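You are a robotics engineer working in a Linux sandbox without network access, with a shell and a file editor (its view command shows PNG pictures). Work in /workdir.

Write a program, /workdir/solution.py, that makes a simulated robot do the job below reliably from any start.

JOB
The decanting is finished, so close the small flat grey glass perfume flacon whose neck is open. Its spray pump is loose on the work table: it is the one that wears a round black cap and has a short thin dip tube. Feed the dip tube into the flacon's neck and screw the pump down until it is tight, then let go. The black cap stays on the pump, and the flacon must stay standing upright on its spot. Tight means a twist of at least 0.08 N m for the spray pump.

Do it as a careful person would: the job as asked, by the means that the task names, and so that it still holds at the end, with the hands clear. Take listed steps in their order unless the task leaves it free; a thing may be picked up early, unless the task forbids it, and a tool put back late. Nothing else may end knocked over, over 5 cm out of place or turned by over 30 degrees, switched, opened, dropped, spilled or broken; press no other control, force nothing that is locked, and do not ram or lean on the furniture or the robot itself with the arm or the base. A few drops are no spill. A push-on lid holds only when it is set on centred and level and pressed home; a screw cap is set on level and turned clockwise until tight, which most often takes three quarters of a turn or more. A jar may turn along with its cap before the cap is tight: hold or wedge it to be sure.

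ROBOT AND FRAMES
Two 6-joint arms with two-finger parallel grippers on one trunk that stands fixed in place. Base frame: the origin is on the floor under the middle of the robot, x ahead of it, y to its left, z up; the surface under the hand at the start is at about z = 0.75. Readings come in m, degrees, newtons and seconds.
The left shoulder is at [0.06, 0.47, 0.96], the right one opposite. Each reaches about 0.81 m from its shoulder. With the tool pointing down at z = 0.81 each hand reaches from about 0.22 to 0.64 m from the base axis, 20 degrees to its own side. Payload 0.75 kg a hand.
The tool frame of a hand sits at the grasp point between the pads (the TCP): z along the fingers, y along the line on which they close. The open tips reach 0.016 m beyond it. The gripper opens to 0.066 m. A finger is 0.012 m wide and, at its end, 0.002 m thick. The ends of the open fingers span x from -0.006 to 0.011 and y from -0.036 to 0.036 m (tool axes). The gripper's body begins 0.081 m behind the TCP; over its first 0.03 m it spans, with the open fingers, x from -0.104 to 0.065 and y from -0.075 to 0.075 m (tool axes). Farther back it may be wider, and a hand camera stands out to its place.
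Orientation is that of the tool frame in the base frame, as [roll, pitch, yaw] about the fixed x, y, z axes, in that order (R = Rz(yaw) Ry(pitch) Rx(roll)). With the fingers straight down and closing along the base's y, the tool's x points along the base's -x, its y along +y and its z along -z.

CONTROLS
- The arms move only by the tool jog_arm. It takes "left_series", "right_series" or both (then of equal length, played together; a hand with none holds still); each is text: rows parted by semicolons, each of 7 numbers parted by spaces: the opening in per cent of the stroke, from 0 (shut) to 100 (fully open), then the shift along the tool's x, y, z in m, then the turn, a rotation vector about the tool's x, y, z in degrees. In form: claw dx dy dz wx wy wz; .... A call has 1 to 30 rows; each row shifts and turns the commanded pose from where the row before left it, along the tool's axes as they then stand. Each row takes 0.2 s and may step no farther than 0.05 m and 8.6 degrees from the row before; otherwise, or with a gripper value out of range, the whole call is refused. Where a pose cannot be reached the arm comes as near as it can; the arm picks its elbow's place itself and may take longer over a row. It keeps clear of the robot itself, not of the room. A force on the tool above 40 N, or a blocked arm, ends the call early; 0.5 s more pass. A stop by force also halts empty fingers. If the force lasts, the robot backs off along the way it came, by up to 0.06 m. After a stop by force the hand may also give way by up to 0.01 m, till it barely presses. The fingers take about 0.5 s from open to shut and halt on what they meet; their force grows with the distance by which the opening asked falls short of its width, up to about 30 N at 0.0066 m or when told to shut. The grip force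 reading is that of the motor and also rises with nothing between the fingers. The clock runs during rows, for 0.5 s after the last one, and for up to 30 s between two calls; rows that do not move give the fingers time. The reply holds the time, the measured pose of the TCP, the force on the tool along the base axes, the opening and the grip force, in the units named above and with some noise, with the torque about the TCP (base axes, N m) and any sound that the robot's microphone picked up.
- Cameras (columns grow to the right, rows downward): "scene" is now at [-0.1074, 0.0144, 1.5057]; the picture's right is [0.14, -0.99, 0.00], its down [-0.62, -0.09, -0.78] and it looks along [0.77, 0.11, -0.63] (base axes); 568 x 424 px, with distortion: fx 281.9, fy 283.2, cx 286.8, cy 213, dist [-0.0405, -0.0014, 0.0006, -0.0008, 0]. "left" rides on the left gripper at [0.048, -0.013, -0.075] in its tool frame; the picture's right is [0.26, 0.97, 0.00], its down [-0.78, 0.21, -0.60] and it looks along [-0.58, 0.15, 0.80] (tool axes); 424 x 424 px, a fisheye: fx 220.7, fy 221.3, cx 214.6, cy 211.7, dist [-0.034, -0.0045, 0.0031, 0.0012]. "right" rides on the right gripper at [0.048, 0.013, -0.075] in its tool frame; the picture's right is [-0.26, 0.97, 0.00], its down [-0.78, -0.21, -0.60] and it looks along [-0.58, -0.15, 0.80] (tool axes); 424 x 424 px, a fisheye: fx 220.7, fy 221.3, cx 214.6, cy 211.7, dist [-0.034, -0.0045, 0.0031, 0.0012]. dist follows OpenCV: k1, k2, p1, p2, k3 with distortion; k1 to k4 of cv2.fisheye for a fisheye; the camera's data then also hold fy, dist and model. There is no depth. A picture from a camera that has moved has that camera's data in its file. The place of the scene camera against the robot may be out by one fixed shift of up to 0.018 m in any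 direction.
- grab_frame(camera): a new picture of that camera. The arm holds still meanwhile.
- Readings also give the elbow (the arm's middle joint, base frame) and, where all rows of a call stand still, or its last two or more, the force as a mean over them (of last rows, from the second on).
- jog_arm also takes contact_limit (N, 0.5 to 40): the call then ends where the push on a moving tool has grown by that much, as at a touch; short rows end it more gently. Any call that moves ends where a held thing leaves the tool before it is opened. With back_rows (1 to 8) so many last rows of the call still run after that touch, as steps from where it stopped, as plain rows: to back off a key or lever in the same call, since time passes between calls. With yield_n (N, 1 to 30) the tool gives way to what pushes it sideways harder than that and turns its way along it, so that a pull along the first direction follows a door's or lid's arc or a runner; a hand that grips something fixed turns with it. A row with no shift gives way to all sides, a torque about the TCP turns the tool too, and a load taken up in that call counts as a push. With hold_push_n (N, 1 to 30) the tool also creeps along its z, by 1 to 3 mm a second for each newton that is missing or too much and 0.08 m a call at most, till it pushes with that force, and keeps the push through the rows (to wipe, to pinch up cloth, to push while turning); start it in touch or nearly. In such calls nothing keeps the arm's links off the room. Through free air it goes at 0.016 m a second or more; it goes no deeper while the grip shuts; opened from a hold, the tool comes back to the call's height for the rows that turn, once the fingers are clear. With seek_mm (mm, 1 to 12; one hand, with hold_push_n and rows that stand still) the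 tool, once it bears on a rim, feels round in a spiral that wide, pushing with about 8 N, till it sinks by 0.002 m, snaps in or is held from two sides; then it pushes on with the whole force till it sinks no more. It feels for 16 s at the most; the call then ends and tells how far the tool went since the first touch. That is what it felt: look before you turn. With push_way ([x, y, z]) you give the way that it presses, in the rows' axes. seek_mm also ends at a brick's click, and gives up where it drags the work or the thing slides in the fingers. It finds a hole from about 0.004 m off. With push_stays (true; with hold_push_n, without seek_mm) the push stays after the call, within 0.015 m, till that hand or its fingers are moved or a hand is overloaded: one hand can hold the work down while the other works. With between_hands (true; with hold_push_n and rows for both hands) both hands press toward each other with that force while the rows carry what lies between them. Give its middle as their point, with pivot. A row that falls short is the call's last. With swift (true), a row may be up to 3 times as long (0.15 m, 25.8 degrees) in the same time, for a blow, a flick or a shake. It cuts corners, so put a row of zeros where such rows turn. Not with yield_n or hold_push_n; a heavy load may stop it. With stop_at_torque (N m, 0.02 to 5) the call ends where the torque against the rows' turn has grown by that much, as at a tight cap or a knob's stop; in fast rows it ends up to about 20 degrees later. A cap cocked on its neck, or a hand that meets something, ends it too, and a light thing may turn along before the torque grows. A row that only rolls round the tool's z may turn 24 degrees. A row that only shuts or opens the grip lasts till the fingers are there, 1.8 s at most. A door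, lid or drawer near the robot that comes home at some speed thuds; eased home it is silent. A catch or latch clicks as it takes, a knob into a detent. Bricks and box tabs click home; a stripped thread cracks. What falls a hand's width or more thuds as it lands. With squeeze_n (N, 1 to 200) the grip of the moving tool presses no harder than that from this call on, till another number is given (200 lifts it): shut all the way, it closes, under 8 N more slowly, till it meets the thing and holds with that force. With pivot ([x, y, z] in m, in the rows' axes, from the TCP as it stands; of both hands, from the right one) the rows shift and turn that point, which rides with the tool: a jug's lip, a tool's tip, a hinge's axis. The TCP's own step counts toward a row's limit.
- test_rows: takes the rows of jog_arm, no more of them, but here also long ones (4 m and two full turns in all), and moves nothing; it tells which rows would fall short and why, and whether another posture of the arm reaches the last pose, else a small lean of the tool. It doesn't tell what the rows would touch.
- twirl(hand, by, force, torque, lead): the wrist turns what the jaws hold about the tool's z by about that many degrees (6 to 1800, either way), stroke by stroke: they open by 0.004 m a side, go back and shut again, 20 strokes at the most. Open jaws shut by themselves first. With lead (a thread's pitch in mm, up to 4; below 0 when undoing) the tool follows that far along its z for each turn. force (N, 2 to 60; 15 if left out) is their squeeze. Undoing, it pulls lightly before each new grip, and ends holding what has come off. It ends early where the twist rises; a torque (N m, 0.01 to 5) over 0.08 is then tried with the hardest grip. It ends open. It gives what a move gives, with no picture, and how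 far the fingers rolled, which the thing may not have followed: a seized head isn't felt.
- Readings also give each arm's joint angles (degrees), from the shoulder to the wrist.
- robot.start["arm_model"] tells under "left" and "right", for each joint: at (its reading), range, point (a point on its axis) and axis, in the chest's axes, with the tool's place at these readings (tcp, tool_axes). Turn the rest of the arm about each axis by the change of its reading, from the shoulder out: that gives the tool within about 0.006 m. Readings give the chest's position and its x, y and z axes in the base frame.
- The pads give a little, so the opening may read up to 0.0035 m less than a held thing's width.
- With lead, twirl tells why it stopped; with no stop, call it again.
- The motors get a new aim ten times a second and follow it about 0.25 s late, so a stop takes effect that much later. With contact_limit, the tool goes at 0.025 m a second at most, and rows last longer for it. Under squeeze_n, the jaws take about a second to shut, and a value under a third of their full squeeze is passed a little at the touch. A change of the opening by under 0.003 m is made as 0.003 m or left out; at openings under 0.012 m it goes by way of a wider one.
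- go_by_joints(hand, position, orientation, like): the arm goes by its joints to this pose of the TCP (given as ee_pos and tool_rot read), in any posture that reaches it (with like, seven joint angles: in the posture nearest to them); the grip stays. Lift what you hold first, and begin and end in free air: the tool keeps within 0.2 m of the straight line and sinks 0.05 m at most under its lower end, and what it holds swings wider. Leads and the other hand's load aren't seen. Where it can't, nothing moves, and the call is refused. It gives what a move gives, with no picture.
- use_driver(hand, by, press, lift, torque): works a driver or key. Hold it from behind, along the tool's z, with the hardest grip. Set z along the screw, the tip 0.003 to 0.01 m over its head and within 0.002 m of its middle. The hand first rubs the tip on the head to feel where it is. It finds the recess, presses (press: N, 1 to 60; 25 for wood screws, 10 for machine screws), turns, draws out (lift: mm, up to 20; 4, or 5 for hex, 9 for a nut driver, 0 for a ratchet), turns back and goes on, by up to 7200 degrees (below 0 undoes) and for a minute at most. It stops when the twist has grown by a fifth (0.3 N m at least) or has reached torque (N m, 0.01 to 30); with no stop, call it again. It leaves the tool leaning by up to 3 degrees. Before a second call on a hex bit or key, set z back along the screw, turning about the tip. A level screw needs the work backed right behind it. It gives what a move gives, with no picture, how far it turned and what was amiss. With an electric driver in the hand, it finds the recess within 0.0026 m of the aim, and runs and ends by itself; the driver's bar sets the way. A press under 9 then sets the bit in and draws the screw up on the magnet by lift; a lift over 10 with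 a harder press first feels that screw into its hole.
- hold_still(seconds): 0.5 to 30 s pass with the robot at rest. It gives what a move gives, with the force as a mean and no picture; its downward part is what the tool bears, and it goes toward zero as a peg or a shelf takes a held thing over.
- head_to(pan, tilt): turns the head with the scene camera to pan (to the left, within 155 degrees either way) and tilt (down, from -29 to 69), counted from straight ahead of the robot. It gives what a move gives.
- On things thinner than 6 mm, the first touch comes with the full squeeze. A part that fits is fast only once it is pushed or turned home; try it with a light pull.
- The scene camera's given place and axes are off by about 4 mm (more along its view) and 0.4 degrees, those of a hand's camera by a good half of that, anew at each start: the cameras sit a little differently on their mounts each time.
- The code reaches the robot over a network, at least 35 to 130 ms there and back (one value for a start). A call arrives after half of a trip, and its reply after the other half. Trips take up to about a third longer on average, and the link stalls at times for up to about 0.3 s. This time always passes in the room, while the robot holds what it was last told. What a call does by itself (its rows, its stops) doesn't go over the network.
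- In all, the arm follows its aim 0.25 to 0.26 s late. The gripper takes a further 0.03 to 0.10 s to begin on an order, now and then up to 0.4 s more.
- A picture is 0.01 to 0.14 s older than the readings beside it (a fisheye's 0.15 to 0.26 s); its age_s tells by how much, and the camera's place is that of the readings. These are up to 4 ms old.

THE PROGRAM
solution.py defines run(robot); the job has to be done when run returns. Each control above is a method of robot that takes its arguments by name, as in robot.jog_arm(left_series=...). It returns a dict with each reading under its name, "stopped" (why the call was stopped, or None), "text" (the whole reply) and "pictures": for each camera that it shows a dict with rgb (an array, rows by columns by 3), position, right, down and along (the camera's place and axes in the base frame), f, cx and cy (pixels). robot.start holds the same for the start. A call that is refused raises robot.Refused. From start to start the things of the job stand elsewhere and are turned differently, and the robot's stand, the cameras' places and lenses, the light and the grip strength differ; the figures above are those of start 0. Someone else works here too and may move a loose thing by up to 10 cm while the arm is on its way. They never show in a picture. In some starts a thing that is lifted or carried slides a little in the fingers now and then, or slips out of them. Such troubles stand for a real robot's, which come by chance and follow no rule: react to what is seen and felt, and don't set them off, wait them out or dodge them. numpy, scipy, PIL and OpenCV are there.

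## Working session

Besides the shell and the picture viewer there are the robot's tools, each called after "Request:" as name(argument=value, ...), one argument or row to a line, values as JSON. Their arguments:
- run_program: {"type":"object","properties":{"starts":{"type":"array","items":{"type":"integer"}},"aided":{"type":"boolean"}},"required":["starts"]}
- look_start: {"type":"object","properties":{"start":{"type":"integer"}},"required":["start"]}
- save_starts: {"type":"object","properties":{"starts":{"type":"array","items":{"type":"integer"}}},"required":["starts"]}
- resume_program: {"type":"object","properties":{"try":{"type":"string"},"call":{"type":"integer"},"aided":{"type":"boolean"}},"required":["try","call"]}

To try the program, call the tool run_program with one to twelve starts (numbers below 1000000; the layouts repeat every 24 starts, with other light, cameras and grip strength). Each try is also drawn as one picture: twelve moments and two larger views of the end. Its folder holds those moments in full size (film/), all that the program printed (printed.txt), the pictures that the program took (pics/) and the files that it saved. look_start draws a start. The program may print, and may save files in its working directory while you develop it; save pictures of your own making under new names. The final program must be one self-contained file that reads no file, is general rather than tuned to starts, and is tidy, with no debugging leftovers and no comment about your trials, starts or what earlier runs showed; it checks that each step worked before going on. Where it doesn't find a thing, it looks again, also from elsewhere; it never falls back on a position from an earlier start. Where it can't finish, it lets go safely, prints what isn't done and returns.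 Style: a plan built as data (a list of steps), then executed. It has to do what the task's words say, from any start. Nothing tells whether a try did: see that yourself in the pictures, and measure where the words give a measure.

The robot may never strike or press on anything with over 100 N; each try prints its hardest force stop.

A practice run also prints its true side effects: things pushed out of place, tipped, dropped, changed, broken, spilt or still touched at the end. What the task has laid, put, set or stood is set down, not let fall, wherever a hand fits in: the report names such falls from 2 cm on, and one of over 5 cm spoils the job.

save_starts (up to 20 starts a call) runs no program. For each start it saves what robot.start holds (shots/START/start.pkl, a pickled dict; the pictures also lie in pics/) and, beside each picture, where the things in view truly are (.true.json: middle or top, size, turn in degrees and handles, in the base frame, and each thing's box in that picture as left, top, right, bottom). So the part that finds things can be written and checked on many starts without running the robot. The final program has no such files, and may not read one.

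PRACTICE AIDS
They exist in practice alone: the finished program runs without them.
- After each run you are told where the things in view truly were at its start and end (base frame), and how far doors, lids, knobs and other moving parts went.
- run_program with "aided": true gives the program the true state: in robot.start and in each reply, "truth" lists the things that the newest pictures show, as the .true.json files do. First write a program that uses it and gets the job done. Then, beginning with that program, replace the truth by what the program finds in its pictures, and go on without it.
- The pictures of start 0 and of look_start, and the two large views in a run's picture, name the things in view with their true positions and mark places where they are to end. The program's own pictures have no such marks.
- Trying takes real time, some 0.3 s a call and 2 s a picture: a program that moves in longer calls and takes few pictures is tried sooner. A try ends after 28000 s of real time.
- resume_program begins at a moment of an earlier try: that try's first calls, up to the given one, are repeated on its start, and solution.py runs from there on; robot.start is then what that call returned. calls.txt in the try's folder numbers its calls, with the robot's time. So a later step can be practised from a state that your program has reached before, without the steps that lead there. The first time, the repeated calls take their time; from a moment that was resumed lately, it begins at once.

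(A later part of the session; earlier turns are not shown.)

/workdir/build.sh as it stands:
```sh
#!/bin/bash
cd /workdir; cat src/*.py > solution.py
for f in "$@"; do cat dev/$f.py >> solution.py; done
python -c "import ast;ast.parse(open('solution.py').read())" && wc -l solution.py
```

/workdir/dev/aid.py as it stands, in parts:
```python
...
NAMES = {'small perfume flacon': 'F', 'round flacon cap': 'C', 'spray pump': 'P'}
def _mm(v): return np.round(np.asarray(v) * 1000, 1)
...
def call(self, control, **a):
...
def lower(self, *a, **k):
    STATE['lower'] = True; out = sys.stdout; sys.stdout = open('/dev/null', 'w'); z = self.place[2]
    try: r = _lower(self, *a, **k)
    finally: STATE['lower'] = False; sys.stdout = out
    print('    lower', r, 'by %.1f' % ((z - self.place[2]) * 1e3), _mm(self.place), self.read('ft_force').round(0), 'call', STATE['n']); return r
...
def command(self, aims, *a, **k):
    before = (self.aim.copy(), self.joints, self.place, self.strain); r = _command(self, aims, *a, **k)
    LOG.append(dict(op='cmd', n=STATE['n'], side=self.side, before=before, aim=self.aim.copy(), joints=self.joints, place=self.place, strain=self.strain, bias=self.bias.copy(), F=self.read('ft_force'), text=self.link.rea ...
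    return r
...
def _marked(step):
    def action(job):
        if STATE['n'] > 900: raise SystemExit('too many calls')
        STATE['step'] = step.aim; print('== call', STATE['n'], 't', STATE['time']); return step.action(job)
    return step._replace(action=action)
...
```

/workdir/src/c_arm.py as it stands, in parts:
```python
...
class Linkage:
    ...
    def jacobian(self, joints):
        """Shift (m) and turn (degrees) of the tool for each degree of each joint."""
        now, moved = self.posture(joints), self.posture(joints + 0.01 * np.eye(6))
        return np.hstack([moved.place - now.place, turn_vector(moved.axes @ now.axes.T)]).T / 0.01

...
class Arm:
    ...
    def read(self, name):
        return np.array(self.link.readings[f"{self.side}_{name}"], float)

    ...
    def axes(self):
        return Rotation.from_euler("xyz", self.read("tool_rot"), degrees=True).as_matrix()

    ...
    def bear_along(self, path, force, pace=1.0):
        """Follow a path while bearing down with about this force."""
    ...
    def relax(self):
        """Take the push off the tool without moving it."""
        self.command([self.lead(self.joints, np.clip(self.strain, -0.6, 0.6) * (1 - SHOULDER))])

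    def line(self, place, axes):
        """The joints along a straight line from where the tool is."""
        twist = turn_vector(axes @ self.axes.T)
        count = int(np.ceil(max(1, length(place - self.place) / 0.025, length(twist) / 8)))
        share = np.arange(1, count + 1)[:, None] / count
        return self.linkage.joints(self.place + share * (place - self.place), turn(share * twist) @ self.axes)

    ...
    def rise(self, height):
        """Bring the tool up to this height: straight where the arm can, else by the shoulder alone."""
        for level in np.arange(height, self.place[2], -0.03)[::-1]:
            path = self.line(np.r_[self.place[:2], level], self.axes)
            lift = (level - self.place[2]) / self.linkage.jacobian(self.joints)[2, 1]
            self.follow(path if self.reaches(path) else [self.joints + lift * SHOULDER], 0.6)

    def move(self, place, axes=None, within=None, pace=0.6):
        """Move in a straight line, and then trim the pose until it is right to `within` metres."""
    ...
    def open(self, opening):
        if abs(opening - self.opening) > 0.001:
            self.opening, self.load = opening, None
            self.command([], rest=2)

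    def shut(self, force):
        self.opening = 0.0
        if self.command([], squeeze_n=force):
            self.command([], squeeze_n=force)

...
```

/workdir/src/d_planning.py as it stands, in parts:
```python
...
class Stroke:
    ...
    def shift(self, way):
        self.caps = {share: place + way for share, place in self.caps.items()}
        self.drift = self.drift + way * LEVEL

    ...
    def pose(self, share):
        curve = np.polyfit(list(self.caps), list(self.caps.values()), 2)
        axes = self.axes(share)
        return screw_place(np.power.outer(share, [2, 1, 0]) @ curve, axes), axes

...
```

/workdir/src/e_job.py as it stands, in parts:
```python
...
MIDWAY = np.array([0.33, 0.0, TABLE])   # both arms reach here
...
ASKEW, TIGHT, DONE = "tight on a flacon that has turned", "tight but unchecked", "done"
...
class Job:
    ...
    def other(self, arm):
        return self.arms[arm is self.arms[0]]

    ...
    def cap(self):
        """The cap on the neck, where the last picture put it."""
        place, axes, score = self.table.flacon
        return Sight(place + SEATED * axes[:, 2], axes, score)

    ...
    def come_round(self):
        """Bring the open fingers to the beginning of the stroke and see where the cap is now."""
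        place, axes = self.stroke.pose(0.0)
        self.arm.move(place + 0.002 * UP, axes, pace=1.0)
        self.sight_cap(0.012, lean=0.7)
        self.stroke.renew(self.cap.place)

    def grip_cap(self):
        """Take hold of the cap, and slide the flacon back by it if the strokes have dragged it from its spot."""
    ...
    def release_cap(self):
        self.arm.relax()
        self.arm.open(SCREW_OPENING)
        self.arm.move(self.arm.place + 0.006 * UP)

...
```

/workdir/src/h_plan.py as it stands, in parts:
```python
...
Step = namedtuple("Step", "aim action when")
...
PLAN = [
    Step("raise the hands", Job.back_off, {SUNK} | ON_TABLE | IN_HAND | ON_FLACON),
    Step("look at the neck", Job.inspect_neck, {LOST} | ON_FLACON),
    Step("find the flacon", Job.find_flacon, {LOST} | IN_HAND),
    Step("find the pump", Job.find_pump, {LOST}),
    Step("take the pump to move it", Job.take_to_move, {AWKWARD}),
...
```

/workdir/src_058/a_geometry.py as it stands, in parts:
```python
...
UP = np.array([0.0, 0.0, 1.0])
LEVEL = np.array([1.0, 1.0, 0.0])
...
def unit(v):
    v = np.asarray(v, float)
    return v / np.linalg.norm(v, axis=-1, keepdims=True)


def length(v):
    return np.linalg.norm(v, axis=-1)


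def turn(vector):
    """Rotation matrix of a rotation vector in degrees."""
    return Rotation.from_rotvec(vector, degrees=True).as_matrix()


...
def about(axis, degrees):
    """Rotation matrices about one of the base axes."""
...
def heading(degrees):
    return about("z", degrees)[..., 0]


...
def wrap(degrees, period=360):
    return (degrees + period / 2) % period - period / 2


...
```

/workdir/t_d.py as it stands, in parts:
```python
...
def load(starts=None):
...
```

Request:
run_program(
  starts=[68,69,70],
  aided=true,
)

```text
start 68: the program ran to its end; ended at 539 s after 397 calls; force stops 0; side effects: none; picture: runs/061_start68/film.png
truly, at the start (base frame, m): small perfume flacon middle [0.494, -0.136, 0.776], turned -18.0 degrees; toner cap middle [0.601, -0.314, 0.918], turned 178.0 degrees; toner bottle middle [0.601, -0.314, 0.835], turned 178.0 degrees; round flacon cap middle [0.474, -0.03, 0.76], turned -114.0 degrees; test tube middle [0.6, 0.067, 0.832], turned 90.0 degrees; test tube middle [0.602, 0.092, 0.832], turned 90.0 degrees; test tube middle [0.598, 0.042, 0.832], turned 90.0 degrees; test tube middle [0.603, 0.117, 0.832], turned 90.0 degrees; test tube middle [0.596, 0.017, 0.832], turned 90.0 degrees; sample cap middle [0.633, -0.289, 0.815], turned 90.0 degrees; flacon cap middle [0.579, -0.229, 0.764], turned 93.0 degrees; square sample cap middle [0.632, 0.115, 0.838], turned 98.0 degrees; wide sample cap middle [0.627, 0.04, 0.82], turned 90.0 degrees; white-capped sample tube middle [0.633, -0.289, 0.781], turned 90.0 degrees; test tube rack middle [0.613, 0.054, 0.786], turned 86.0 degrees; yellow-capped sample tube middle [0.642, -0.311, 0.781], turned 90.0 degrees
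truly, at the end (base frame, m): small perfume flacon middle [0.487, -0.125, 0.776], turned -130.0 degrees; large storage basket middle [0.476, 0.432, 0.83], turned 89.0 degrees; sample cap middle [0.515, 0.475, 0.818], turned 90.0 degrees; white wiping cloth middle [0.475, 0.37, 0.754], its own corners [[0.538, 0.313, 0.754], [0.521, 0.442, 0.754], [0.412, 0.427, 0.754], [0.43, 0.298, 0.755]], 100% lying open; toner cap middle [0.601, -0.314, 0.918], turned 178.0 degrees; lettered box lid middle [0.472, -0.554, 0.778], turned 91.0 degrees; flat gift box middle [0.472, -0.554, 0.77], turned 91.0 degrees; toner bottle middle [0.601, -0.314, 0.835], turned 178.0 degrees; round flacon cap middle [0.487, -0.125, 0.809], turned -6.0 degrees; slim glass vial middle [0.631, 0.314, 0.819], turned 88.0 degrees; sample cap middle [0.633, -0.289, 0.815], turned 90.0 degrees; slim glass vial middle [0.63, 0.296, 0.819], turned 88.0 degrees; flacon cap middle [0.579, -0.229, 0.764], turned 93.0 degrees; sample cap middle [0.642, -0.311, 0.814], turned 90.0 degrees; wide sample cap middle [0.658, -0.31, 0.813], turned 90.0 degrees; white-capped sample tube middle [0.633, -0.289, 0.781], turned 90.0 degrees
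truly, parts that move: silver button slides from 0 (shut) to 3 (open) mm: -0 at the start, -0 to -0 on the way, -0 at the end
done: the pump is tight on the flacon

start 69: the program ran to its end; ended at 504 s after 375 calls; force stops 0; side effects: none; picture: runs/061_start69/film.png
truly, at the start (base frame, m): small perfume flacon middle [0.333, -0.023, 0.776], turned -29.0 degrees; toner cap middle [0.601, -0.264, 0.918], turned 178.0 degrees; spray pump middle [0.451, 0.03, 0.76], turned -114.0 degrees; round flacon cap middle [0.474, 0.02, 0.76], turned -114.0 degrees; flacon cap middle [0.579, -0.179, 0.764], turned 93.0 degrees; toner bottle middle [0.601, -0.264, 0.835], turned 178.0 degrees; flacon cap middle [0.583, -0.071, 0.764], turned 84.0 degrees; sample cap middle [0.633, -0.239, 0.815], turned 90.0 degrees; sample cap middle [0.642, -0.261, 0.814], turned 90.0 degrees; test tube middle [0.596, 0.067, 0.832], turned 90.0 degrees; green perfume flacon middle [0.631, -0.176, 0.764], turned 93.0 degrees; white-capped sample tube middle [0.633, -0.239, 0.781], turned 90.0 degrees; dropper cap middle [0.646, -0.001, 0.806], turned 125.0 degrees; wide sample cap middle [0.658, -0.26, 0.813], turned 90.0 degrees; black perfume flacon middle [0.636, -0.077, 0.764], turned 84.0 degrees; test tube middle [0.598, 0.092, 0.832], turned 90.0 degrees
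truly, at the end (base frame, m): small perfume flacon middle [0.331, -0.023, 0.776], turned -151.0 degrees; large storage basket middle [0.476, 0.482, 0.83], turned 89.0 degrees; lettered box lid middle [0.472, -0.504, 0.778], turned 91.0 degrees; toner cap middle [0.601, -0.264, 0.918], turned 178.0 degrees; flat gift box middle [0.472, -0.504, 0.77], turned 91.0 degrees; toner bottle middle [0.601, -0.264, 0.835], turned 178.0 degrees; round flacon cap middle [0.331, -0.023, 0.809], turned -56.0 degrees; slim glass vial middle [0.63, 0.346, 0.819], turned 88.0 degrees; slim glass vial middle [0.631, 0.364, 0.819], turned 88.0 degrees; test tube middle [0.603, 0.167, 0.832], turned 90.0 degrees; flacon cap middle [0.579, -0.179, 0.764], turned 93.0 degrees; test tube middle [0.602, 0.142, 0.832], turned 90.0 degrees; yellow-capped sample tube middle [0.642, -0.261, 0.781], turned 90.0 degrees
done: the pump is tight on the flacon

start 70: the program ran to its end; ended at 522 s after 371 calls; force stops 0; side effects: none; picture: runs/061_start70/film.png
truly, at the start (base frame, m): small perfume flacon middle [0.34, 0.069, 0.776], turned 49.0 degrees; test tube middle [0.603, 0.167, 0.832], turned 90.0 degrees; test tube middle [0.602, 0.142, 0.832], turned 90.0 degrees; square sample cap middle [0.632, 0.165, 0.838], turned 98.0 degrees; test tube middle [0.6, 0.117, 0.832], turned 90.0 degrees; square sample cap middle [0.631, 0.14, 0.842], turned 86.0 degrees; test tube middle [0.598, 0.092, 0.832], turned 90.0 degrees; slim glass vial middle [0.63, 0.346, 0.819], turned 88.0 degrees; test tube middle [0.596, 0.067, 0.832], turned 90.0 degrees; slim glass vial middle [0.631, 0.364, 0.819], turned 88.0 degrees; large storage basket middle [0.476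, 0.482, 0.83], turned 89.0 degrees; spray pump middle [0.451, 0.03, 0.76], turned -114.0 degrees; round flacon cap middle [0.474, 0.02, 0.76], turned -114.0 degrees; white wiping cloth middle [0.475, 0.42, 0.754], its own corners [[0.538, 0.363, 0.754], [0.521, 0.492, 0.754], [0.412, 0.477, 0.754], [0.43, 0.348, 0.755]], 100% lying open; yellow-capped sample vial middle [0.631, 0.14, 0.798], turned 86.0 degrees; slim glass vial middle [0.633, 0.383, 0.819], turned 88.0 degrees
truly, at the end (base frame, m): small perfume flacon middle [0.336, 0.064, 0.776], turned -121.0 degrees; large storage basket middle [0.476, 0.482, 0.83], turned 89.0 degrees; lettered box lid middle [0.472, -0.504, 0.778], turned 91.0 degrees; white wiping cloth middle [0.475, 0.42, 0.754], its own corners [[0.538, 0.363, 0.754], [0.521, 0.492, 0.754], [0.412, 0.477, 0.754], [0.43, 0.348, 0.755]], 100% lying open; toner cap middle [0.601, -0.264, 0.918], turned 178.0 degrees; flat gift box middle [0.472, -0.504, 0.77], turned 91.0 degrees; round flacon cap middle [0.336, 0.064, 0.809], turned 157.0 degrees; toner bottle middle [0.601, -0.264, 0.835], turned 178.0 degrees; slim glass vial middle [0.63, 0.346, 0.819], turned 88.0 degrees; slim glass vial middle [0.631, 0.364, 0.819], turned 88.0 degrees; test tube middle [0.603, 0.167, 0.832], turned 90.0 degrees; test tube middle [0.602, 0.142, 0.832], turned 90.0 degrees; flacon cap middle [0.579, -0.179, 0.764], turned 93.0 degrees; square sample cap middle [0.632, 0.165, 0.838], turned 98.0 degrees; test tube middle [0.6, 0.117, 0.832], turned 90.0 degrees
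done: the pump is tight on the flacon
```

```bash
cd /workdir; for s in 68 69 70; do echo == $s; grep -E "TEST|twist" runs/061_start$s/debug.txt | cut -c1-170; done
```

```text
== 68
    twist followed 1 spun 1 turned 0 [150   9]
    twist followed 0 spun 1 turned 0 [150   9]
    twist followed 5 spun 6 turned 150 [150   9]
    twist followed 4 spun 10 turned 294 [135.6   9. ]
    twist followed 11 spun 21 turned 426 [56.  9.  3.]
TEST free push 9 step 4 thr 0.02 STOP turned 42 Tz 0.01 cap 0 fl 0 stopped in row 12 (right hand): the torque grew by the amount asked; the commanded pose is now the meas
TEST free push 9 step 4 thr 0.04 ---- turned 60 Tz 0.05 cap 0 fl 0 None
TEST free push 9 step 22 thr 0.02 ---- turned 60 Tz 0.00 cap 0 fl 0 None
TEST grip push 12 step 4 thr 0.05 ---- turned 60 Tz 0.00 cap 61 fl 4 None
TEST grip push 12 step 8 thr 0.05 STOP turned 9 Tz 0.03 cap 10 fl 0 stopped in row 3 (right hand): the torque grew by the amount asked; the commanded pose is now the meas
TEST grip push 12 step 8 thr 0.08 ---- turned 60 Tz 0.03 cap 54 fl 5 None
TEST grip push 12 step 14 thr 0.05 STOP turned 22 Tz 0.00 cap 20 fl 8 stopped in row 3 (right hand): the torque grew by the amount asked; the commanded pose is now the me
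TEST grip push 12 step 14 thr 0.08 STOP turned 8 Tz -0.04 cap 9 fl -5 stopped in row 3 (right hand): the torque grew by the amount asked; the commanded pose is now the me
TEST grip push 12 step 14 thr 0.11 ---- turned 60 Tz 0.04 cap 59 fl 15 None
TEST grip push 12 step 22 thr 0.05 STOP turned 53 Tz -0.06 cap 53 fl 29 stopped in row 4 (right hand): the torque grew by the amount asked; the commanded pose is now the 
TEST grip push 12 step 22 thr 0.08 STOP turned 9 Tz -0.02 cap 11 fl 3 stopped in row 3 (right hand): the torque grew by the amount asked; the commanded pose is now the me
TEST grip push 12 step 22 thr 0.11 ---- turned 60 Tz 0.07 cap 58 fl 30 None
== 69
    twist followed 19 spun 19 turned 0 [150   9]
    twist followed 0 spun 20 turned 0 [150   9]
    twist followed 9 spun 29 turned 150 [150   9]
    twist followed 5 spun 34 turned 291 [139.3   9. ]
    twist followed 0 spun 34 turned 425 [56.  9.  3.]
    twist followed 12 spun 47 turned 425 [150   9]
    twist followed 25 spun 72 turned 425 [56.  7.  3.]
TEST free push 9 step 4 thr 0.02 ---- turned 60 Tz 0.07 cap 0 fl 0 None
TEST free push 9 step 22 thr 0.02 ---- turned 60 Tz 0.02 cap 0 fl 0 None
TEST grip push 12 step 4 thr 0.05 ---- turned 60 Tz 0.12 cap 64 fl 1 None
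TEST grip push 12 step 8 thr 0.05 ---- turned 60 Tz 0.01 cap 62 fl 2 None
TEST grip push 12 step 14 thr 0.05 STOP turned 38 Tz -0.09 cap 37 fl 6 stopped in row 4 (right hand): the torque grew by the amount asked; the commanded pose is now the m
TEST grip push 12 step 14 thr 0.08 STOP turned 47 Tz -0.07 cap 40 fl 7 stopped in row 5 (right hand): the torque grew by the amount asked; the commanded pose is now the m
TEST grip push 12 step 14 thr 0.11 ---- turned 60 Tz 0.01 cap 44 fl 4 None
TEST grip push 12 step 22 thr 0.05 STOP turned 6 Tz -0.13 cap 6 fl 1 stopped in row 2 (right hand): the torque grew by the amount asked; the commanded pose is now the mea
TEST grip push 12 step 22 thr 0.08 STOP turned 45 Tz -0.03 cap 40 fl 20 stopped in row 3 (right hand): the torque grew by the amount asked; the commanded pose is now the 
TEST grip push 12 step 22 thr 0.11 ---- turned 60 Tz -0.01 cap 46 fl 12 None
== 70
    twist followed 1 spun 1 turned 0 [150   9]
    twist followed 2 spun 3 turned 0 [150   9]
    twist followed 26 spun 29 turned 148 [150   9]
    twist followed 29 spun 58 turned 272 [150   9]
    twist followed 6 spun 65 turned 393 [37.3  9. ]
    twist followed 41 spun 106 turned 424 [56.  9.  3.]
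TEST free push 9 step 4 thr 0.02 ---- turned 60 Tz -0.01 cap 0 fl 0 None
TEST free push 9 step 22 thr 0.02 ---- turned 60 Tz -0.03 cap 0 fl 0 None
TEST grip push 12 step 4 thr 0.05 ---- turned 60 Tz 0.09 cap 60 fl 2 None
TEST grip push 12 step 8 thr 0.05 STOP turned 7 Tz -0.15 cap 6 fl 1 stopped in row 3 (left hand): the torque grew by the amount asked; the commanded pose is now the measu
TEST grip push 12 step 8 thr 0.08 ---- turned 59 Tz 0.03 cap 53 fl 4 None
TEST grip push 12 step 14 thr 0.05 ---- turned 59 Tz 0.11 cap 60 fl 22 None
TEST grip push 12 step 22 thr 0.05 ---- turned 60 Tz 0.04 cap 60 fl 35 None
```

```bash
cd /workdir; cat runs/05[89]*/debug.txt runs/06*/debug.txt | grep -E "TEXT|stop " | sed -E 's/\[[0-9]+\]//' | cut -c1-140 | sort | uniq -c | sort -rn | head -20; grep -h -A12 '"spray pump"' shots/0/pics/*true.json 2>/dev/null | head -60; ls shots/0 shots/0/pics
```

```text
      5    stop stopped in row 3 (right hand): the torque grew by the amount asked; the commanded pose is now the measured one None
      5    TEXT stopped in row 3 (right hand): the torque grew by the amount asked; the commanded pose is now the measured one
      2    stop stopped in row 6 (left hand): the held thing left the tool; the commanded pose is now the measured one None
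      2    stop stopped in row 4 (right hand): the torque grew by the amount asked; the commanded pose is now the measured one None
      2    TEXT stopped in row 6 (left hand): the held thing left the tool; the commanded pose is now the measured one
      2    TEXT stopped in row 4 (right hand): the torque grew by the amount asked; the commanded pose is now the measured one
      1    stop stopped in row 5 (right hand): the torque grew by the amount asked; the commanded pose is now the measured one None
      1    stop stopped in row 3 (left hand): the torque grew by the amount asked; the commanded pose is now the measured one None
      1    stop stopped in row 2 (right hand): the torque grew by the amount asked; the commanded pose is now the measured one None
      1    stop stopped in row 12 (right hand): the torque grew by the amount asked; the commanded pose is now the measured one None
      1    TEXT stopped in row 5 (right hand): the torque grew by the amount asked; the commanded pose is now the measured one
      1    TEXT stopped in row 3 (left hand): the torque grew by the amount asked; the commanded pose is now the measured one
      1    TEXT stopped in row 2 (right hand): the torque grew by the amount asked; the commanded pose is now the measured one
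      1    TEXT stopped in row 12 (right hand): the torque grew by the amount asked; the commanded pose is now the measured one
shots/0:
pics
start.pkl

shots/0/pics:
000_left.json
000_left.png
000_left.true.json
000_right.json
000_right.png
000_right.true.json
000_scene.json
000_scene.png
000_scene.true.json
```

```bash
cd /workdir; python - <<'EOF'
import json
for c in ('left','right','scene'):
    d=json.load(open(f'shots/0/pics/000_{c}.true.json'))
    L = d if isinstance(d,list) else d.get('things',d)
    for t in L:
        if isinstance(t,dict) and any(k in t.get('name','') for k in ('pump','round flacon','small perfume','button')): print(c,t)
EOF
grep -h "parts that move" -r runs/*/printed.txt | sort | uniq -c | head; cat runs/061_start68/printed.txt | head
```

```text
left {'name': 'small perfume flacon', 'centre': [0.462, -0.038, 0.776], 'size': [0.054, 0.023, 0.052], 'yaw': -108.0, 'tilt': 0, 'foot_top_z': [0.75, 0.802], 'box': [111, 138, 129, 146]}
left {'name': 'round flacon cap', 'centre': [0.524, -0.03, 0.76], 'size': [0.022, 0.022, 0.028], 'yaw': -114.0, 'tilt': 90, 'foot_top_z': [0.747, 0.774]}
right {'name': 'small perfume flacon', 'centre': [0.462, -0.038, 0.776], 'size': [0.054, 0.023, 0.052], 'yaw': -108.0, 'tilt': 0, 'foot_top_z': [0.75, 0.802], 'box': [273, 142, 305, 165]}
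right {'name': 'round flacon cap', 'centre': [0.524, -0.03, 0.76], 'size': [0.022, 0.022, 0.028], 'yaw': -114.0, 'tilt': 90, 'foot_top_z': [0.747, 0.774]}
scene {'name': 'small perfume flacon', 'centre': [0.462, -0.038, 0.776], 'size': [0.054, 0.023, 0.052], 'yaw': -108.0, 'tilt': 0, 'foot_top_z': [0.75, 0.802], 'box': [323, 273, 341, 292]}
scene {'name': 'round flacon cap', 'centre': [0.524, -0.03, 0.76], 'size': [0.022, 0.022, 0.028], 'yaw': -114.0, 'tilt': 90, 'foot_top_z': [0.747, 0.774], 'box': [325, 264, 334, 274]}
done: the pump is tight on the flacon
```

```bash
cd /workdir; cat > dev/exp16.py <<'EOF'

def things(job, cam=None):
    out = {}
    for cam in (job.arm.side, job.other(job.arm).side):
        r = job.link.call('grab_frame', camera=cam)['truth']
        for t in r:
            if t['name'] in ('small perfume flacon', 'round flacon cap'): out[NAMES[t['name']]] = t
        for t in r:
            if t['name'] == 'spray pump' and 'F' in out and length((np.array(t['centre']) - out['F']['centre'])[:2]) < 0.012: out['P'] = t
        if 'P' in out and 'F' in out: break
    return out
def tq(arm, n=4):
    T = []
    for _ in range(n): arm.command([], rest=1); T.append(-arm.read('ft_torque') @ arm.axes[:, 2])
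    return np.mean(T)
def roll(arm, degrees, pace=1.0, **k):
    sign = np.sign(arm.linkage.jacobian(arm.joints)[5, 5])
    return arm.command([arm.aim - np.eye(6)[5] * degrees * sign], pace, **k)
def state(job):
    t = things(job)
    if 'P' not in t: return 'noP %s' % list(t)
    return 'rel %.0f fl %.0f Pz %.0f' % (wrap(t['F']['yaw'] - t['P']['yaw']), -t['F']['yaw'], t['P']['centre'][2] * 1e3)
def pry(job):
    arm = job.arm
    for force, tilt in ((30, 0), (20, 6), (25, 10), (30, 14)):
        job.grip_cap(); start, axes = arm.place, arm.axes
        try:
            arm.bear_along([], force)
            if tilt:
                way = about('z', job.yaw)[:, 1]; pivot = job.cap.place - 0.014 * UP
                for sign in (1, -1):
                    R = turn(way * tilt * sign); arm.bear_along(arm.line(pivot + R @ (start - pivot), R @ axes), force, 0.5)
        except Setback as e: print('TEST', e)
        arm.relax()
        try: arm.move(start + 0.010 * UP, axes)
        except Setback as e: print('TEST', e)
        t = things(job); gap = t['C']['centre'][2] - t['F']['centre'][2]
        print('TEST pry', force, tilt, 'gap %.3f' % gap, t['F']['centre'], t['F']['tilt'])
        if gap > 0.037:
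            arm.move(start + 0.05 * UP); print('TEST off', state(job), things(job).get('P'))
            side = unit((MIDWAY - start) * LEVEL) if length((MIDWAY - start)[:2]) > 0.05 else np.array([0, -arm.linkage.sign, 0.])
            arm.move(start + 0.05 * UP + 0.08 * side); arm.open(0.046); arm.move(start + 0.05 * UP); return True
        arm.move(start); job.release_cap(); job.come_round()
def collar(job, share, push):
    arm = job.arm; place, axes = job.stroke.pose(share)
    arm.move(place + 0.004 * UP, axes, 0.002); arm.move(place - 0.0105 * UP, axes, 0.001); arm.relax(); arm.shut(30); arm.bear_along([], push)
    print('TEST gripped', arm.read('gripper_width'), state(job), 'T %.2f' % tq(arm))
def torque_test(job):
    job.state = DONE; arm = job.arm
    if not pry(job): return
    collar(job, 0.5, 14)
    for name, steps in (('cw', [1, 1, 2, 2, 4, 4, 8, 8]), ('ccw', [-2, -2, -2, -4, -4, -8, -8, -16, -16, -16]), ('cw', [16, 8, 8, 8, 8, 8, 8, 8, 8, 8])):
        for s in steps:
            roll(arm, s, 0.5); print('TEST', name, s, 'T %.2f' % tq(arm), state(job))
    job.release_cap(); arm.rise(0.9)
PLAN[:] = [s if 'face' not in s.aim else _marked(Step('torque test', torque_test, {ASKEW})) for s in PLAN]
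EOF
./build.sh aid exp16
```

```text
1923 solution.py
```

Request:
run_program(
  starts=[71,72],
  aided=true,
)

```text
start 71: the program ran to its end; ended at 472 s after 353 calls; force stops 0; side effects: none; picture: runs/062_start71/film.png
truly, at the start (base frame, m): small perfume flacon middle [0.512, 0.004, 0.776], turned -107.0 degrees; toner cap middle [0.601, -0.214, 0.918], turned 178.0 degrees; round flacon cap middle [0.474, 0.07, 0.76], turned -114.0 degrees; test tube middle [0.598, 0.142, 0.832], turned 90.0 degrees; test tube middle [0.596, 0.117, 0.832], turned 90.0 degrees; test tube middle [0.6, 0.167, 0.832], turned 90.0 degrees; test tube middle [0.602, 0.192, 0.832], turned 90.0 degrees; test tube middle [0.603, 0.217, 0.832], turned 90.0 degrees; toner bottle middle [0.601, -0.214, 0.835], turned 178.0 degrees; flacon cap middle [0.579, -0.129, 0.764], turned 93.0 degrees; square sample cap middle [0.632, 0.215, 0.838], turned 98.0 degrees; sample cap middle [0.633, -0.189, 0.815], turned 90.0 degrees; test tube rack middle [0.613, 0.154, 0.786], turned 86.0 degrees; flacon cap middle [0.583, -0.021, 0.764], turned 84.0 degrees; sample cap middle [0.642, -0.211, 0.814], turned 90.0 degrees; dropper cap middle [0.646, 0.049, 0.806], turned 125.0 degrees
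truly, at the end (base frame, m): small perfume flacon middle [0.503, -0.001, 0.776], turned -175.0 degrees; round flacon cap middle [0.503, -0.001, 0.809], turned -20.0 degrees; flacon cap middle [0.583, -0.021, 0.764], turned 84.0 degrees; test tube middle [0.596, 0.117, 0.832], turned 90.0 degrees; dropper cap middle [0.646, 0.049, 0.806], turned 125.0 degrees; black perfume flacon middle [0.636, -0.027, 0.764], turned 84.0 degrees; dropper bottle middle [0.646, 0.049, 0.785], turned 125.0 degrees; flacon cap middle [0.579, -0.129, 0.764], turned 93.0 degrees; test tube middle [0.598, 0.142, 0.832], turned 90.0 degrees; dropper cap middle [0.666, 0.084, 0.804], turned 120.0 degrees; dropper bottle middle [0.666, 0.084, 0.783], turned 120.0 degrees; test tube middle [0.6, 0.167, 0.832], turned 90.0 degrees; test tube rack middle [0.613, 0.154, 0.786], turned 86.0 degrees; green perfume flacon middle [0.631, -0.126, 0.764], turned 93.0 degrees; test tube middle [0.602, 0.192, 0.832], turned 90.0 degrees; long satin overcap middle [0.717, 0.017, 0.76], turned 99.0 degrees
done: the pump is tight on the flacon

start 72: the program ran to its end; ended at 415 s after 333 calls; force stops 0; side effects: none; picture: runs/062_start72/film.png
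truly, at the start (base frame, m): small perfume flacon middle [0.462, -0.038, 0.776], turned -108.0 degrees; round flacon cap middle [0.524, -0.03, 0.76], turned -114.0 degrees; test tube middle [0.653, 0.117, 0.832], turned 90.0 degrees; test tube middle [0.652, 0.092, 0.832], turned 90.0 degrees; test tube middle [0.65, 0.067, 0.832], turned 90.0 degrees; test tube middle [0.648, 0.042, 0.832], turned 90.0 degrees; test tube middle [0.646, 0.017, 0.832], turned 90.0 degrees; toner cap middle [0.651, -0.314, 0.918], turned 178.0 degrees; white wiping cloth middle [0.525, 0.37, 0.754], its own corners [[0.588, 0.313, 0.754], [0.571, 0.442, 0.754], [0.462, 0.427, 0.754], [0.48, 0.298, 0.755]], 100% lying open; large storage basket middle [0.526, 0.432, 0.83], turned 89.0 degrees; flacon cap middle [0.633, -0.121, 0.764], turned 84.0 degrees; test tube rack middle [0.663, 0.054, 0.786], turned 86.0 degrees; flacon cap middle [0.629, -0.229, 0.764], turned 93.0 degrees; toner bottle middle [0.651, -0.314, 0.835], turned 178.0 degrees; slim glass vial middle [0.68, 0.296, 0.819], turned 88.0 degrees; dropper cap middle [0.696, -0.051, 0.806], turned 125.0 degrees
truly, at the end (base frame, m): small perfume flacon middle [0.452, -0.031, 0.776], turned 164.0 degrees; round flacon cap middle [0.452, -0.031, 0.809], turned -36.0 degrees; test tube middle [0.646, 0.017, 0.832], turned 90.0 degrees; flacon cap middle [0.633, -0.121, 0.764], turned 84.0 degrees; test tube middle [0.648, 0.042, 0.832], turned 90.0 degrees; test tube middle [0.65, 0.067, 0.832], turned 90.0 degrees; test tube rack middle [0.663, 0.054, 0.786], turned 86.0 degrees; test tube middle [0.652, 0.092, 0.832], turned 90.0 degrees; gold-capped sample vial middle [0.677, 0.04, 0.787], turned 90.0 degrees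; dropper cap middle [0.696, -0.051, 0.806], turned 125.0 degrees; dropper bottle middle [0.696, -0.051, 0.785], turned 125.0 degrees; test tube middle [0.653, 0.117, 0.832], turned 90.0 degrees; black perfume flacon middle [0.686, -0.127, 0.764], turned 84.0 degrees; dropper cap middle [0.716, -0.016, 0.804], turned 120.0 degrees; flacon cap middle [0.629, -0.229, 0.764], turned 93.0 degrees; dropper bottle middle [0.716, -0.016, 0.783], turned 120.0 degrees
done: the pump is tight on the flacon
```

```bash
cd /workdir; for s in 71 72; do echo == $s; grep -E "TEST|twist|TEXT" runs/062_start$s/debug.txt | cut -c1-170; done; sed -n '/torque test/,$p' runs/062_start71/debug.txt | cut -c1-200 | head -40
```

```text
== 71
    twist followed -22 spun -22 turned 0 [70  9]
    twist followed 25 spun 2 turned 0 [70  9]
    twist followed 2 spun 5 turned 45 [70 12]
    twist followed -0 spun 4 turned 113 [70 12]
    twist followed 2 spun 6 turned 183 [70 12]
    twist followed 15 spun 21 turned 251 [70 12]
    twist followed 13 spun 34 turned 307 [70 12]
    twist followed 14 spun 48 turned 364 [66.4 12. ]
    twist followed 18 spun 66 turned 416 [56. 12.  3.]
TEST pry 30 0 gap 0.033 [0.506, 0.003, 0.782] 1
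TEST pry 20 6 gap 0.032 [0.505, 0.0, 0.788] 4
TEST pry 25 10 gap 0.033 [0.502, 0.0, 0.79] 7
TEST pry 30 14 gap 0.032 [0.505, -0.001, 0.79] 11
== 72
    twist followed 5 spun 5 turned 0 [120   9]
    twist followed 7 spun 12 turned 0 [120   9]
    twist followed 1 spun 13 turned 113 [120   9]
    twist followed 17 spun 30 turned 232 [120   9]
    twist followed 9 spun 39 turned 335 [94.7  9. ]
    twist followed 33 spun 72 turned 421 [56.  9.  3.]
TEST pry 30 0 gap 0.032 [0.457, -0.044, 0.785] 1
TEST pry 20 6 gap 0.032 [0.465, -0.037, 0.788] 2
TEST pry 25 10 gap 0.032 [0.457, -0.041, 0.794] 6
TEST pry 30 14 gap 0.033 [0.455, -0.035, 0.793] 10
torque test
== call 283 t 394.5
    move left to [505.7   9.6 817.5] miss [-0.3  0.2 -0.8] F [ 14. -18.  -8.] call 287
    relax [505.4   9.8 816.7] [ 14. -18.  -8.] -> [504.1  10.5 815.3] [-2.  1. -2.] strain [ 0.3  0.   0.1 -1.2  0.   0.6] call 288
    shut ('left', 0.0201, 32.8, array([0.5042, 0.0104, 0.8156]), array([0.5, 0.3, 0.4]))
    bear_along [504.2  10.4 815.6] [0. 0. 0.] -> [502.8  12.3 814.4] [  9. -13.  22.] strain [-0.2  3.7  5.8  8.9  3.3  1. ] call 290
    relax [502.8  12.3 814.4] [  9. -13.  22.] -> [502.2  12.3 815.2] [ 12. -19.   0.] strain [-0.4  0.1  0.4  0.   0.2  1.1] call 291
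    move left to [504.2  10.4 825.6] miss [-0.3  2.1 -3.9] F [ 14. -19.  -8.] call 292
  [293 t=405] left C[506   3 815] y-24 t1 F[506   3 782] y179 t1
  [294 t=405] right C[506   3 815] y-24 t1 F[506   3 782] y179 t1
TEST pry 30 0 gap 0.033 [0.506, 0.003, 0.782] 1
    move left to [504.2  10.4 815.6] miss [ 1.   0.1 -0.5] F [-13.  18.   4.] call 295
    relax [505.2  10.5 815.1] [-13.  18.   4.] -> [505.1  10.4 815.4] [-7. 10. -1.] strain [ 0.5  0.  -0.1 -0.6 -1.   0.6] call 296
    move left to [505.1  10.2 821.6] miss [ 0.5 -0.6 -1.8] F [-0.  2. -8.] call 298
    move left to [505.7   9.6 819.5] miss [0.5 0.1 1.5] F [ 16. -21.  -6.] call 299
  [300 t=411] left C[507   0 809] y-24 t0 F[507   0 776] y179 t0
      seek closed 1.40 moved [ 1.   1.5 -1.1] err [ 3.7  9.6 -8.4] ax [0.08 0.05 1.  ]
      closed 1.35 moved [-0.6 -0.1  0.6] err [ 3.1  9.5 -7.9] ax [0.04 0.06 1.  ] yaw 7
    capped True cap 0.74 body 0.61
    move left to [506.1  11.  817. ] miss [-0.4  0.3 -0.5] F [ 11. -16.  -6.] call 302
    relax [505.7  11.3 816.5] [ 11. -16.  -6.] -> [504.7  10.6 815.9] [ 0. -1. -1.] strain [ 0.4  0.   0.3 -2.9  0.5  3.3] call 303
    shut ('left', 0.0201, 33.0, array([0.5052, 0.0109, 0.8161]), array([  7.1, -10.1,  -0.9]))
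    bear_along [505.2  10.9 816.1] [  7. -10.  -1.] -> [505.1  11.7 815.3] [ 4. -4. 18.] strain [0.5 2.9 3.6 6.5 5.9 1.5] call 305
    bear_along [505.1  11.7 815.3] [ 4. -4. 18.] -> [505.2  10.7 816.1] [-11.  10.  16.] strain [-2.3  2.8  2.4  4.2  3.   2.8] call 306
    bear_along [505.2  10.7 816.1] [-11.  10.  16.] -> [501.6  15.3 813.6] [ 13. -15.   7.] strain [2.7 1.1 2.4 1.9 0.2 1.8] call 307
    relax [501.6  15.3 813.6] [ 13. -15.   7.] -> [501.2  15.1 813.9] [ 8. -9.  0.] strain [0.3 0.  0.5 0.5 0.  0.6] call 308
    move left to [505.2  10.9 826.1] miss [-1.2  0.   0.2] F [-14.  20.   1.] call 309
  [310 t=424] left C[507   1 820] y-24 t4 F[505   0 788] y180 t4
  [311 t=424] right C[507   1 820] y-24 t4 F[505   0 788] y180 t4
TEST pry 20 6 gap 0.032 [0.505, 0.0, 0.788] 4
    move left to [505.2  10.9 816.1] miss [-0.1  0.6  0.5] F [-13.  16.   5.] call 312
    relax [505.1  11.5 816.6] [-13.  16.   5.] -> [505.3  11.3 817. ] [-2.  1. -3.] strain [-0.5 -0.  -0.3 -1.1 -1.   0.6] call 313
    move left to [505.4  11.2 823.3] miss [ 0.  -0.2 -2.2] F [ 6. -8. -7.] call 315
    move left to [506.1  11.  819. ] miss [ 0.4 -1.1  1.6] F [-9. 14.  4.] call 316
  [317 t=430] left C[505   1 809] y-25 t0 F[505   1 776] y179 t0
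      seek closed 1.36 moved [-1.2 -0.1 -0.2] err [ 3.9  8.4 -8.1] ax [0.07 0.05 1.  ]
      closed 1.30 moved [-0.3 -0.   0.7] err [ 3.6  8.4 -7.4] ax [0.03 0.06 1.  ] yaw 6
    capped True cap 0.71 body 0.59
    move left to [504.5  10.9 817.5] miss [ 0.4 -0.1  0.5] F [-1.  1. -7.] call 320
    relax [504.9  10.8 818. ] [-1.  1. -7.] -> [505.4  10.4 819.1] [-7.  9. -1.] strain [-0.6 -0.  -0.  -0.6 -0.2  0.6] call 321
```

```bash
cd /workdir; python - <<'EOF'
s=open('dev/exp16.py').read()
a=s.index('def pry(job)'); b=s.index('def collar(')
new='''def pry(job):
    arm = job.arm; st = job.stroke
    for force, tilt, which in ((15, 8, 1), (20, 12, 0), (25, 16, 1), (30, 16, 0)):
        shares = np.linspace(0, 1, 11); share = shares[np.argmax(np.abs(st.axes(shares)[:, :, 1] @ heading(job.yaw)))]
        place, axes = st.pose(share)
        arm.move(place + 0.003 * UP, axes, 0.002); arm.move(place - 0.008 * UP, axes, 0.001); arm.open(0.028); print('TEST touch', arm.lower(0.012), _mm(arm.place - place))
        arm.shut(30); start, axes = arm.place, arm.axes
        try:
            arm.bear_along([], force)
            way = axes[:, which]; pivot = job.cap.place - 0.014 * UP
            for sign in (1, -1):
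                R = turn(way * tilt * sign); arm.bear_along(arm.line(pivot + R @ (start - pivot), R @ axes), force, 0.5)
            arm.bear_along(arm.line(start, axes), force, 0.5)
        except Setback as e: print('TEST', e)
        arm.relax()
        try: arm.move(start + 0.010 * UP, axes)
        except Setback as e: print('TEST', e)
        t = things(job); gap = t['C']['centre'][2] - t['F']['centre'][2]
        print('TEST pry', force, tilt, 'gap %.3f' % gap, t['F']['centre'], t['F']['tilt'])
        if gap > 0.037:
            arm.move(start + 0.05 * UP); print('TEST off', state(job), things(job).get('P'))
            side = unit((MIDWAY - start) * LEVEL) if length((MIDWAY - start)[:2]) > 0.05 else np.array([0, -arm.linkage.sign, 0.])
            arm.move(start + 0.05 * UP + 0.08 * side); arm.open(0.046); arm.move(start + 0.05 * UP)
            f = np.array(things(job)['F']['centre']); st.shift((f - job.true0) * LEVEL); return True
        arm.move(start); job.release_cap(); arm.move(arm.place + 0.008 * UP); job.come_round(); job.true0 = np.array(things(job)['F']['centre'])
'''
s=s[:a]+new+s[b:]
s=s.replace("    if not pry(job): return","    job.true0 = np.array(things(job)['F']['centre'])\n    if not pry(job): return")
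open('dev/exp16.py','w').write(s)
EOF
./build.sh aid exp16
```

```text
1928 solution.py
```

Request:
run_program(
  starts=[69,70],
  aided=true,
)

```text
start 69: the program ran to its end; ended at 488 s after 447 calls; force stops 0; side effects: flacon grey overcap was pushed out of place; flacon grey overcap came off; picture: runs/063_start69/film.png
truly, at the start (base frame, m): small perfume flacon middle [0.333, -0.023, 0.776], turned -29.0 degrees; toner cap middle [0.601, -0.264, 0.918], turned 178.0 degrees; spray pump middle [0.451, 0.03, 0.76], turned -114.0 degrees; round flacon cap middle [0.474, 0.02, 0.76], turned -114.0 degrees; flacon cap middle [0.579, -0.179, 0.764], turned 93.0 degrees; toner bottle middle [0.601, -0.264, 0.835], turned 178.0 degrees; flacon cap middle [0.583, -0.071, 0.764], turned 84.0 degrees; sample cap middle [0.633, -0.239, 0.815], turned 90.0 degrees; sample cap middle [0.642, -0.261, 0.814], turned 90.0 degrees; test tube middle [0.596, 0.067, 0.832], turned 90.0 degrees; green perfume flacon middle [0.631, -0.176, 0.764], turned 93.0 degrees; white-capped sample tube middle [0.633, -0.239, 0.781], turned 90.0 degrees; dropper cap middle [0.646, -0.001, 0.806], turned 125.0 degrees; wide sample cap middle [0.658, -0.26, 0.813], turned 90.0 degrees; black perfume flacon middle [0.636, -0.077, 0.764], turned 84.0 degrees; test tube middle [0.598, 0.092, 0.832], turned 90.0 degrees
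truly, at the end (base frame, m): small perfume flacon middle [0.333, -0.022, 0.776], turned -155.0 degrees; grey flacon button middle [0.333, -0.022, 0.814], slid to -0.0 (shut 0.0, open 0.003); spray pump middle [0.333, -0.022, 0.784], turned -92.0 degrees; round flacon cap middle [0.354, -0.104, 0.761], turned 81.0 degrees; flacon cap middle [0.583, -0.071, 0.764], turned 84.0 degrees; test tube middle [0.596, 0.067, 0.832], turned 90.0 degrees; test tube middle [0.598, 0.092, 0.832], turned 90.0 degrees; large storage basket middle [0.476, 0.482, 0.83], turned 89.0 degrees; test tube middle [0.6, 0.117, 0.832], turned 90.0 degrees; flacon cap middle [0.579, -0.179, 0.764], turned 93.0 degrees; test tube middle [0.602, 0.142, 0.832], turned 90.0 degrees; dropper cap middle [0.646, -0.001, 0.806], turned 125.0 degrees; wide sample cap middle [0.627, 0.09, 0.82], turned 90.0 degrees; test tube rack middle [0.613, 0.104, 0.786], turned 86.0 degrees; dropper bottle middle [0.646, -0.001, 0.785], turned 125.0 degrees; test tube middle [0.603, 0.167, 0.832], turned 90.0 degrees
truly, parts that move: grey flacon button slides from 0 (shut) to 3 (open) mm: -0 at the start, -0 to -0 on the way, -0 at the end
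done: the pump is tight on the flacon

start 70: the program ran to its end; ended at 525 s after 460 calls; force stops 0; side effects: flacon grey overcap was pushed out of place; flacon grey overcap came off; picture: runs/063_start70/film.png
truly, at the start (base frame, m): small perfume flacon middle [0.34, 0.069, 0.776], turned 49.0 degrees; test tube middle [0.603, 0.167, 0.832], turned 90.0 degrees; test tube middle [0.602, 0.142, 0.832], turned 90.0 degrees; square sample cap middle [0.632, 0.165, 0.838], turned 98.0 degrees; test tube middle [0.6, 0.117, 0.832], turned 90.0 degrees; square sample cap middle [0.631, 0.14, 0.842], turned 86.0 degrees; test tube middle [0.598, 0.092, 0.832], turned 90.0 degrees; slim glass vial middle [0.63, 0.346, 0.819], turned 88.0 degrees; test tube middle [0.596, 0.067, 0.832], turned 90.0 degrees; slim glass vial middle [0.631, 0.364, 0.819], turned 88.0 degrees; large storage basket middle [0.476, 0.482, 0.83], turned 89.0 degrees; spray pump middle [0.451, 0.03, 0.76], turned -114.0 degrees; round flacon cap middle [0.474, 0.02, 0.76], turned -114.0 degrees; white wiping cloth middle [0.475, 0.42, 0.754], its own corners [[0.538, 0.363, 0.754], [0.521, 0.492, 0.754], [0.412, 0.477, 0.754], [0.43, 0.348, 0.755]], 100% lying open; yellow-capped sample vial middle [0.631, 0.14, 0.798], turned 86.0 degrees; slim glass vial middle [0.633, 0.383, 0.819], turned 88.0 degrees
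truly, at the end (base frame, m): small perfume flacon middle [0.336, 0.072, 0.776], turned -115.0 degrees; grey flacon button middle [0.336, 0.072, 0.814], slid to -0.0 (shut 0.0, open 0.003); spray pump middle [0.336, 0.072, 0.784], turned -139.0 degrees; round flacon cap middle [0.323, -0.004, 0.764], turned 10.0 degrees; test tube middle [0.596, 0.067, 0.832], turned 90.0 degrees; test tube middle [0.598, 0.092, 0.832], turned 90.0 degrees; test tube middle [0.6, 0.117, 0.832], turned 90.0 degrees; test tube middle [0.603, 0.167, 0.832], turned 90.0 degrees; test tube rack middle [0.613, 0.104, 0.786], turned 86.0 degrees; flacon cap middle [0.583, -0.071, 0.764], turned 84.0 degrees; dropper cap middle [0.646, -0.001, 0.806], turned 125.0 degrees; lettered box lid middle [0.472, -0.504, 0.778], turned 91.0 degrees; dropper bottle middle [0.646, -0.001, 0.785], turned 125.0 degrees; dropper cap middle [0.666, 0.034, 0.804], turned 120.0 degrees; toner cap middle [0.601, -0.264, 0.918], turned 178.0 degrees; dropper bottle middle [0.666, 0.034, 0.783], turned 120.0 degrees
truly, parts that move: grey flacon button slides from 0 (shut) to 3 (open) mm: -0 at the start, -0 to -0 on the way, -0 at the end
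done: the pump is tight on the flacon
```

```bash
cd /workdir; for s in 69 70; do echo == $s; grep -E "TEST|twist|TEXT" runs/063_start$s/debug.txt | cut -c1-170; done
```

```text
== 69
    twist followed 6 spun 6 turned 0 [150   9]
    twist followed 14 spun 19 turned 0 [150   9]
    twist followed 3 spun 22 turned 136 [150   9]
    twist followed 12 spun 34 turned 284 [146.1   9. ]
    twist followed 38 spun 71 turned 418 [56.  9.  3.]
TEST touch True [ -0.3  -0.8 -13.9]
  [250] TEXT heard: pop
TEST pry 15 8 gap 0.041 [0.331, -0.02, 0.776] 0
TEST off rel -63 fl 95 Pz 784 {'name': 'spray pump', 'centre': [0.331, -0.02, 0.784], 'size': [0.013, 0.013, 0.044], 'yaw': -32.0, 'tilt': 0, 'foot_top_z': [0.761, 0.806]
TEST gripped 0.0223 rel -64 fl 117 Pz 784 T -0.01
TEST cw 1 T 0.08 rel -63 fl 117 Pz 784
TEST cw 1 T 0.10 rel -64 fl 118 Pz 784
TEST cw 2 T 0.14 rel -64 fl 120 Pz 784
TEST cw 2 T 0.14 rel -64 fl 122 Pz 784
TEST cw 4 T 0.12 rel -63 fl 125 Pz 784
TEST cw 4 T 0.14 rel -64 fl 130 Pz 784
TEST cw 8 T 0.16 rel -63 fl 137 Pz 784
TEST cw 8 T 0.10 rel -63 fl 145 Pz 783
TEST ccw -2 T -0.08 rel -64 fl 145 Pz 784
TEST ccw -2 T -0.10 rel -64 fl 143 Pz 784
TEST ccw -2 T -0.18 rel -63 fl 141 Pz 784
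TEST ccw -4 T -0.11 rel -63 fl 137 Pz 784
TEST ccw -4 T -0.19 rel -64 fl 134 Pz 784
TEST ccw -8 T -0.20 rel -64 fl 126 Pz 784
TEST ccw -8 T -0.12 rel -63 fl 117 Pz 784
TEST ccw -16 T -0.18 rel -64 fl 102 Pz 783
TEST ccw -16 T -0.09 rel -64 fl 86 Pz 784
TEST ccw -16 T -0.19 rel -64 fl 70 Pz 784
TEST cw 16 T 0.11 rel -64 fl 84 Pz 784
TEST cw 8 T 0.11 rel -64 fl 92 Pz 784
TEST cw 8 T 0.15 rel -63 fl 99 Pz 784
TEST cw 8 T 0.14 rel -64 fl 108 Pz 784
TEST cw 8 T 0.15 rel -63 fl 115 Pz 784
TEST cw 8 T 0.08 rel -64 fl 124 Pz 784
TEST cw 8 T 0.06 rel -64 fl 132 Pz 784
TEST cw 8 T 0.07 rel -64 fl 140 Pz 784
TEST cw 8 T 0.07 rel -64 fl 148 Pz 784
TEST cw 8 T 0.11 rel -63 fl 155 Pz 784
== 70
    twist followed -0 spun -0 turned 0 [150   9]
    twist followed 12 spun 12 turned 0 [150   9]
    twist followed 25 spun 37 turned 138 [150   9]
    twist followed 41 spun 77 turned 263 [150   9]
    twist followed 8 spun 85 turned 372 [57.7 12. ]
    twist followed 32 spun 118 turned 422 [56. 12.  3.]
TEST touch True [  1.8  -0.6 -10.4]
  [257] TEXT heard: pop
TEST pry 15 8 gap 0.044 [0.336, 0.072, 0.776] 0
TEST off rel 26 fl 72 Pz 784 {'name': 'spray pump', 'centre': [0.336, 0.072, 0.784], 'size': [0.013, 0.013, 0.044], 'yaw': -98.0, 'tilt': 0, 'foot_top_z': [0.761, 0.806]}
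TEST gripped 0.0122 rel 26 fl 72 Pz 783 T 0.03
TEST cw 1 T 0.16 rel 26 fl 73 Pz 784
TEST cw 1 T 0.15 rel 26 fl 73 Pz 784
TEST cw 2 T 0.14 rel 27 fl 74 Pz 783
TEST cw 2 T 0.17 rel 27 fl 75 Pz 783
TEST cw 4 T 0.17 rel 29 fl 76 Pz 783
TEST cw 4 T 0.18 rel 30 fl 78 Pz 783
TEST cw 8 T 0.18 rel 30 fl 83 Pz 783
TEST cw 8 T 0.04 rel 29 fl 84 Pz 783
TEST ccw -2 T -0.13 rel 29 fl 83 Pz 783
TEST ccw -2 T -0.12 rel 30 fl 82 Pz 783
TEST ccw -2 T -0.12 rel 30 fl 81 Pz 783
TEST ccw -4 T -0.13 rel 30 fl 81 Pz 783
TEST ccw -4 T 0.01 rel 29 fl 81 Pz 783
TEST ccw -8 T -0.12 rel 29 fl 80 Pz 783
TEST ccw -8 T -0.06 rel 26 fl 78 Pz 784
TEST ccw -16 T -0.13 rel 12 fl 76 Pz 784
TEST ccw -16 T -0.10 rel -4 fl 76 Pz 784
TEST ccw -16 T -0.11 rel -20 fl 76 Pz 784
TEST cw 16 T 0.05 rel -5 fl 76 Pz 784
TEST cw 8 T 0.06 rel 3 fl 76 Pz 784
TEST cw 8 T 0.06 rel 10 fl 77 Pz 784
TEST cw 8 T 0.11 rel 17 fl 78 Pz 784
TEST cw 8 T 0.06 rel 18 fl 85 Pz 784
TEST cw 8 T 0.15 rel 19 fl 89 Pz 784
TEST cw 8 T 0.09 rel 24 fl 91 Pz 784
TEST cw 8 T 0.16 rel 24 fl 99 Pz 784
TEST cw 8 T 0.17 rel 23 fl 107 Pz 784
TEST cw 8 T 0.16 rel 24 fl 114 Pz 784
```

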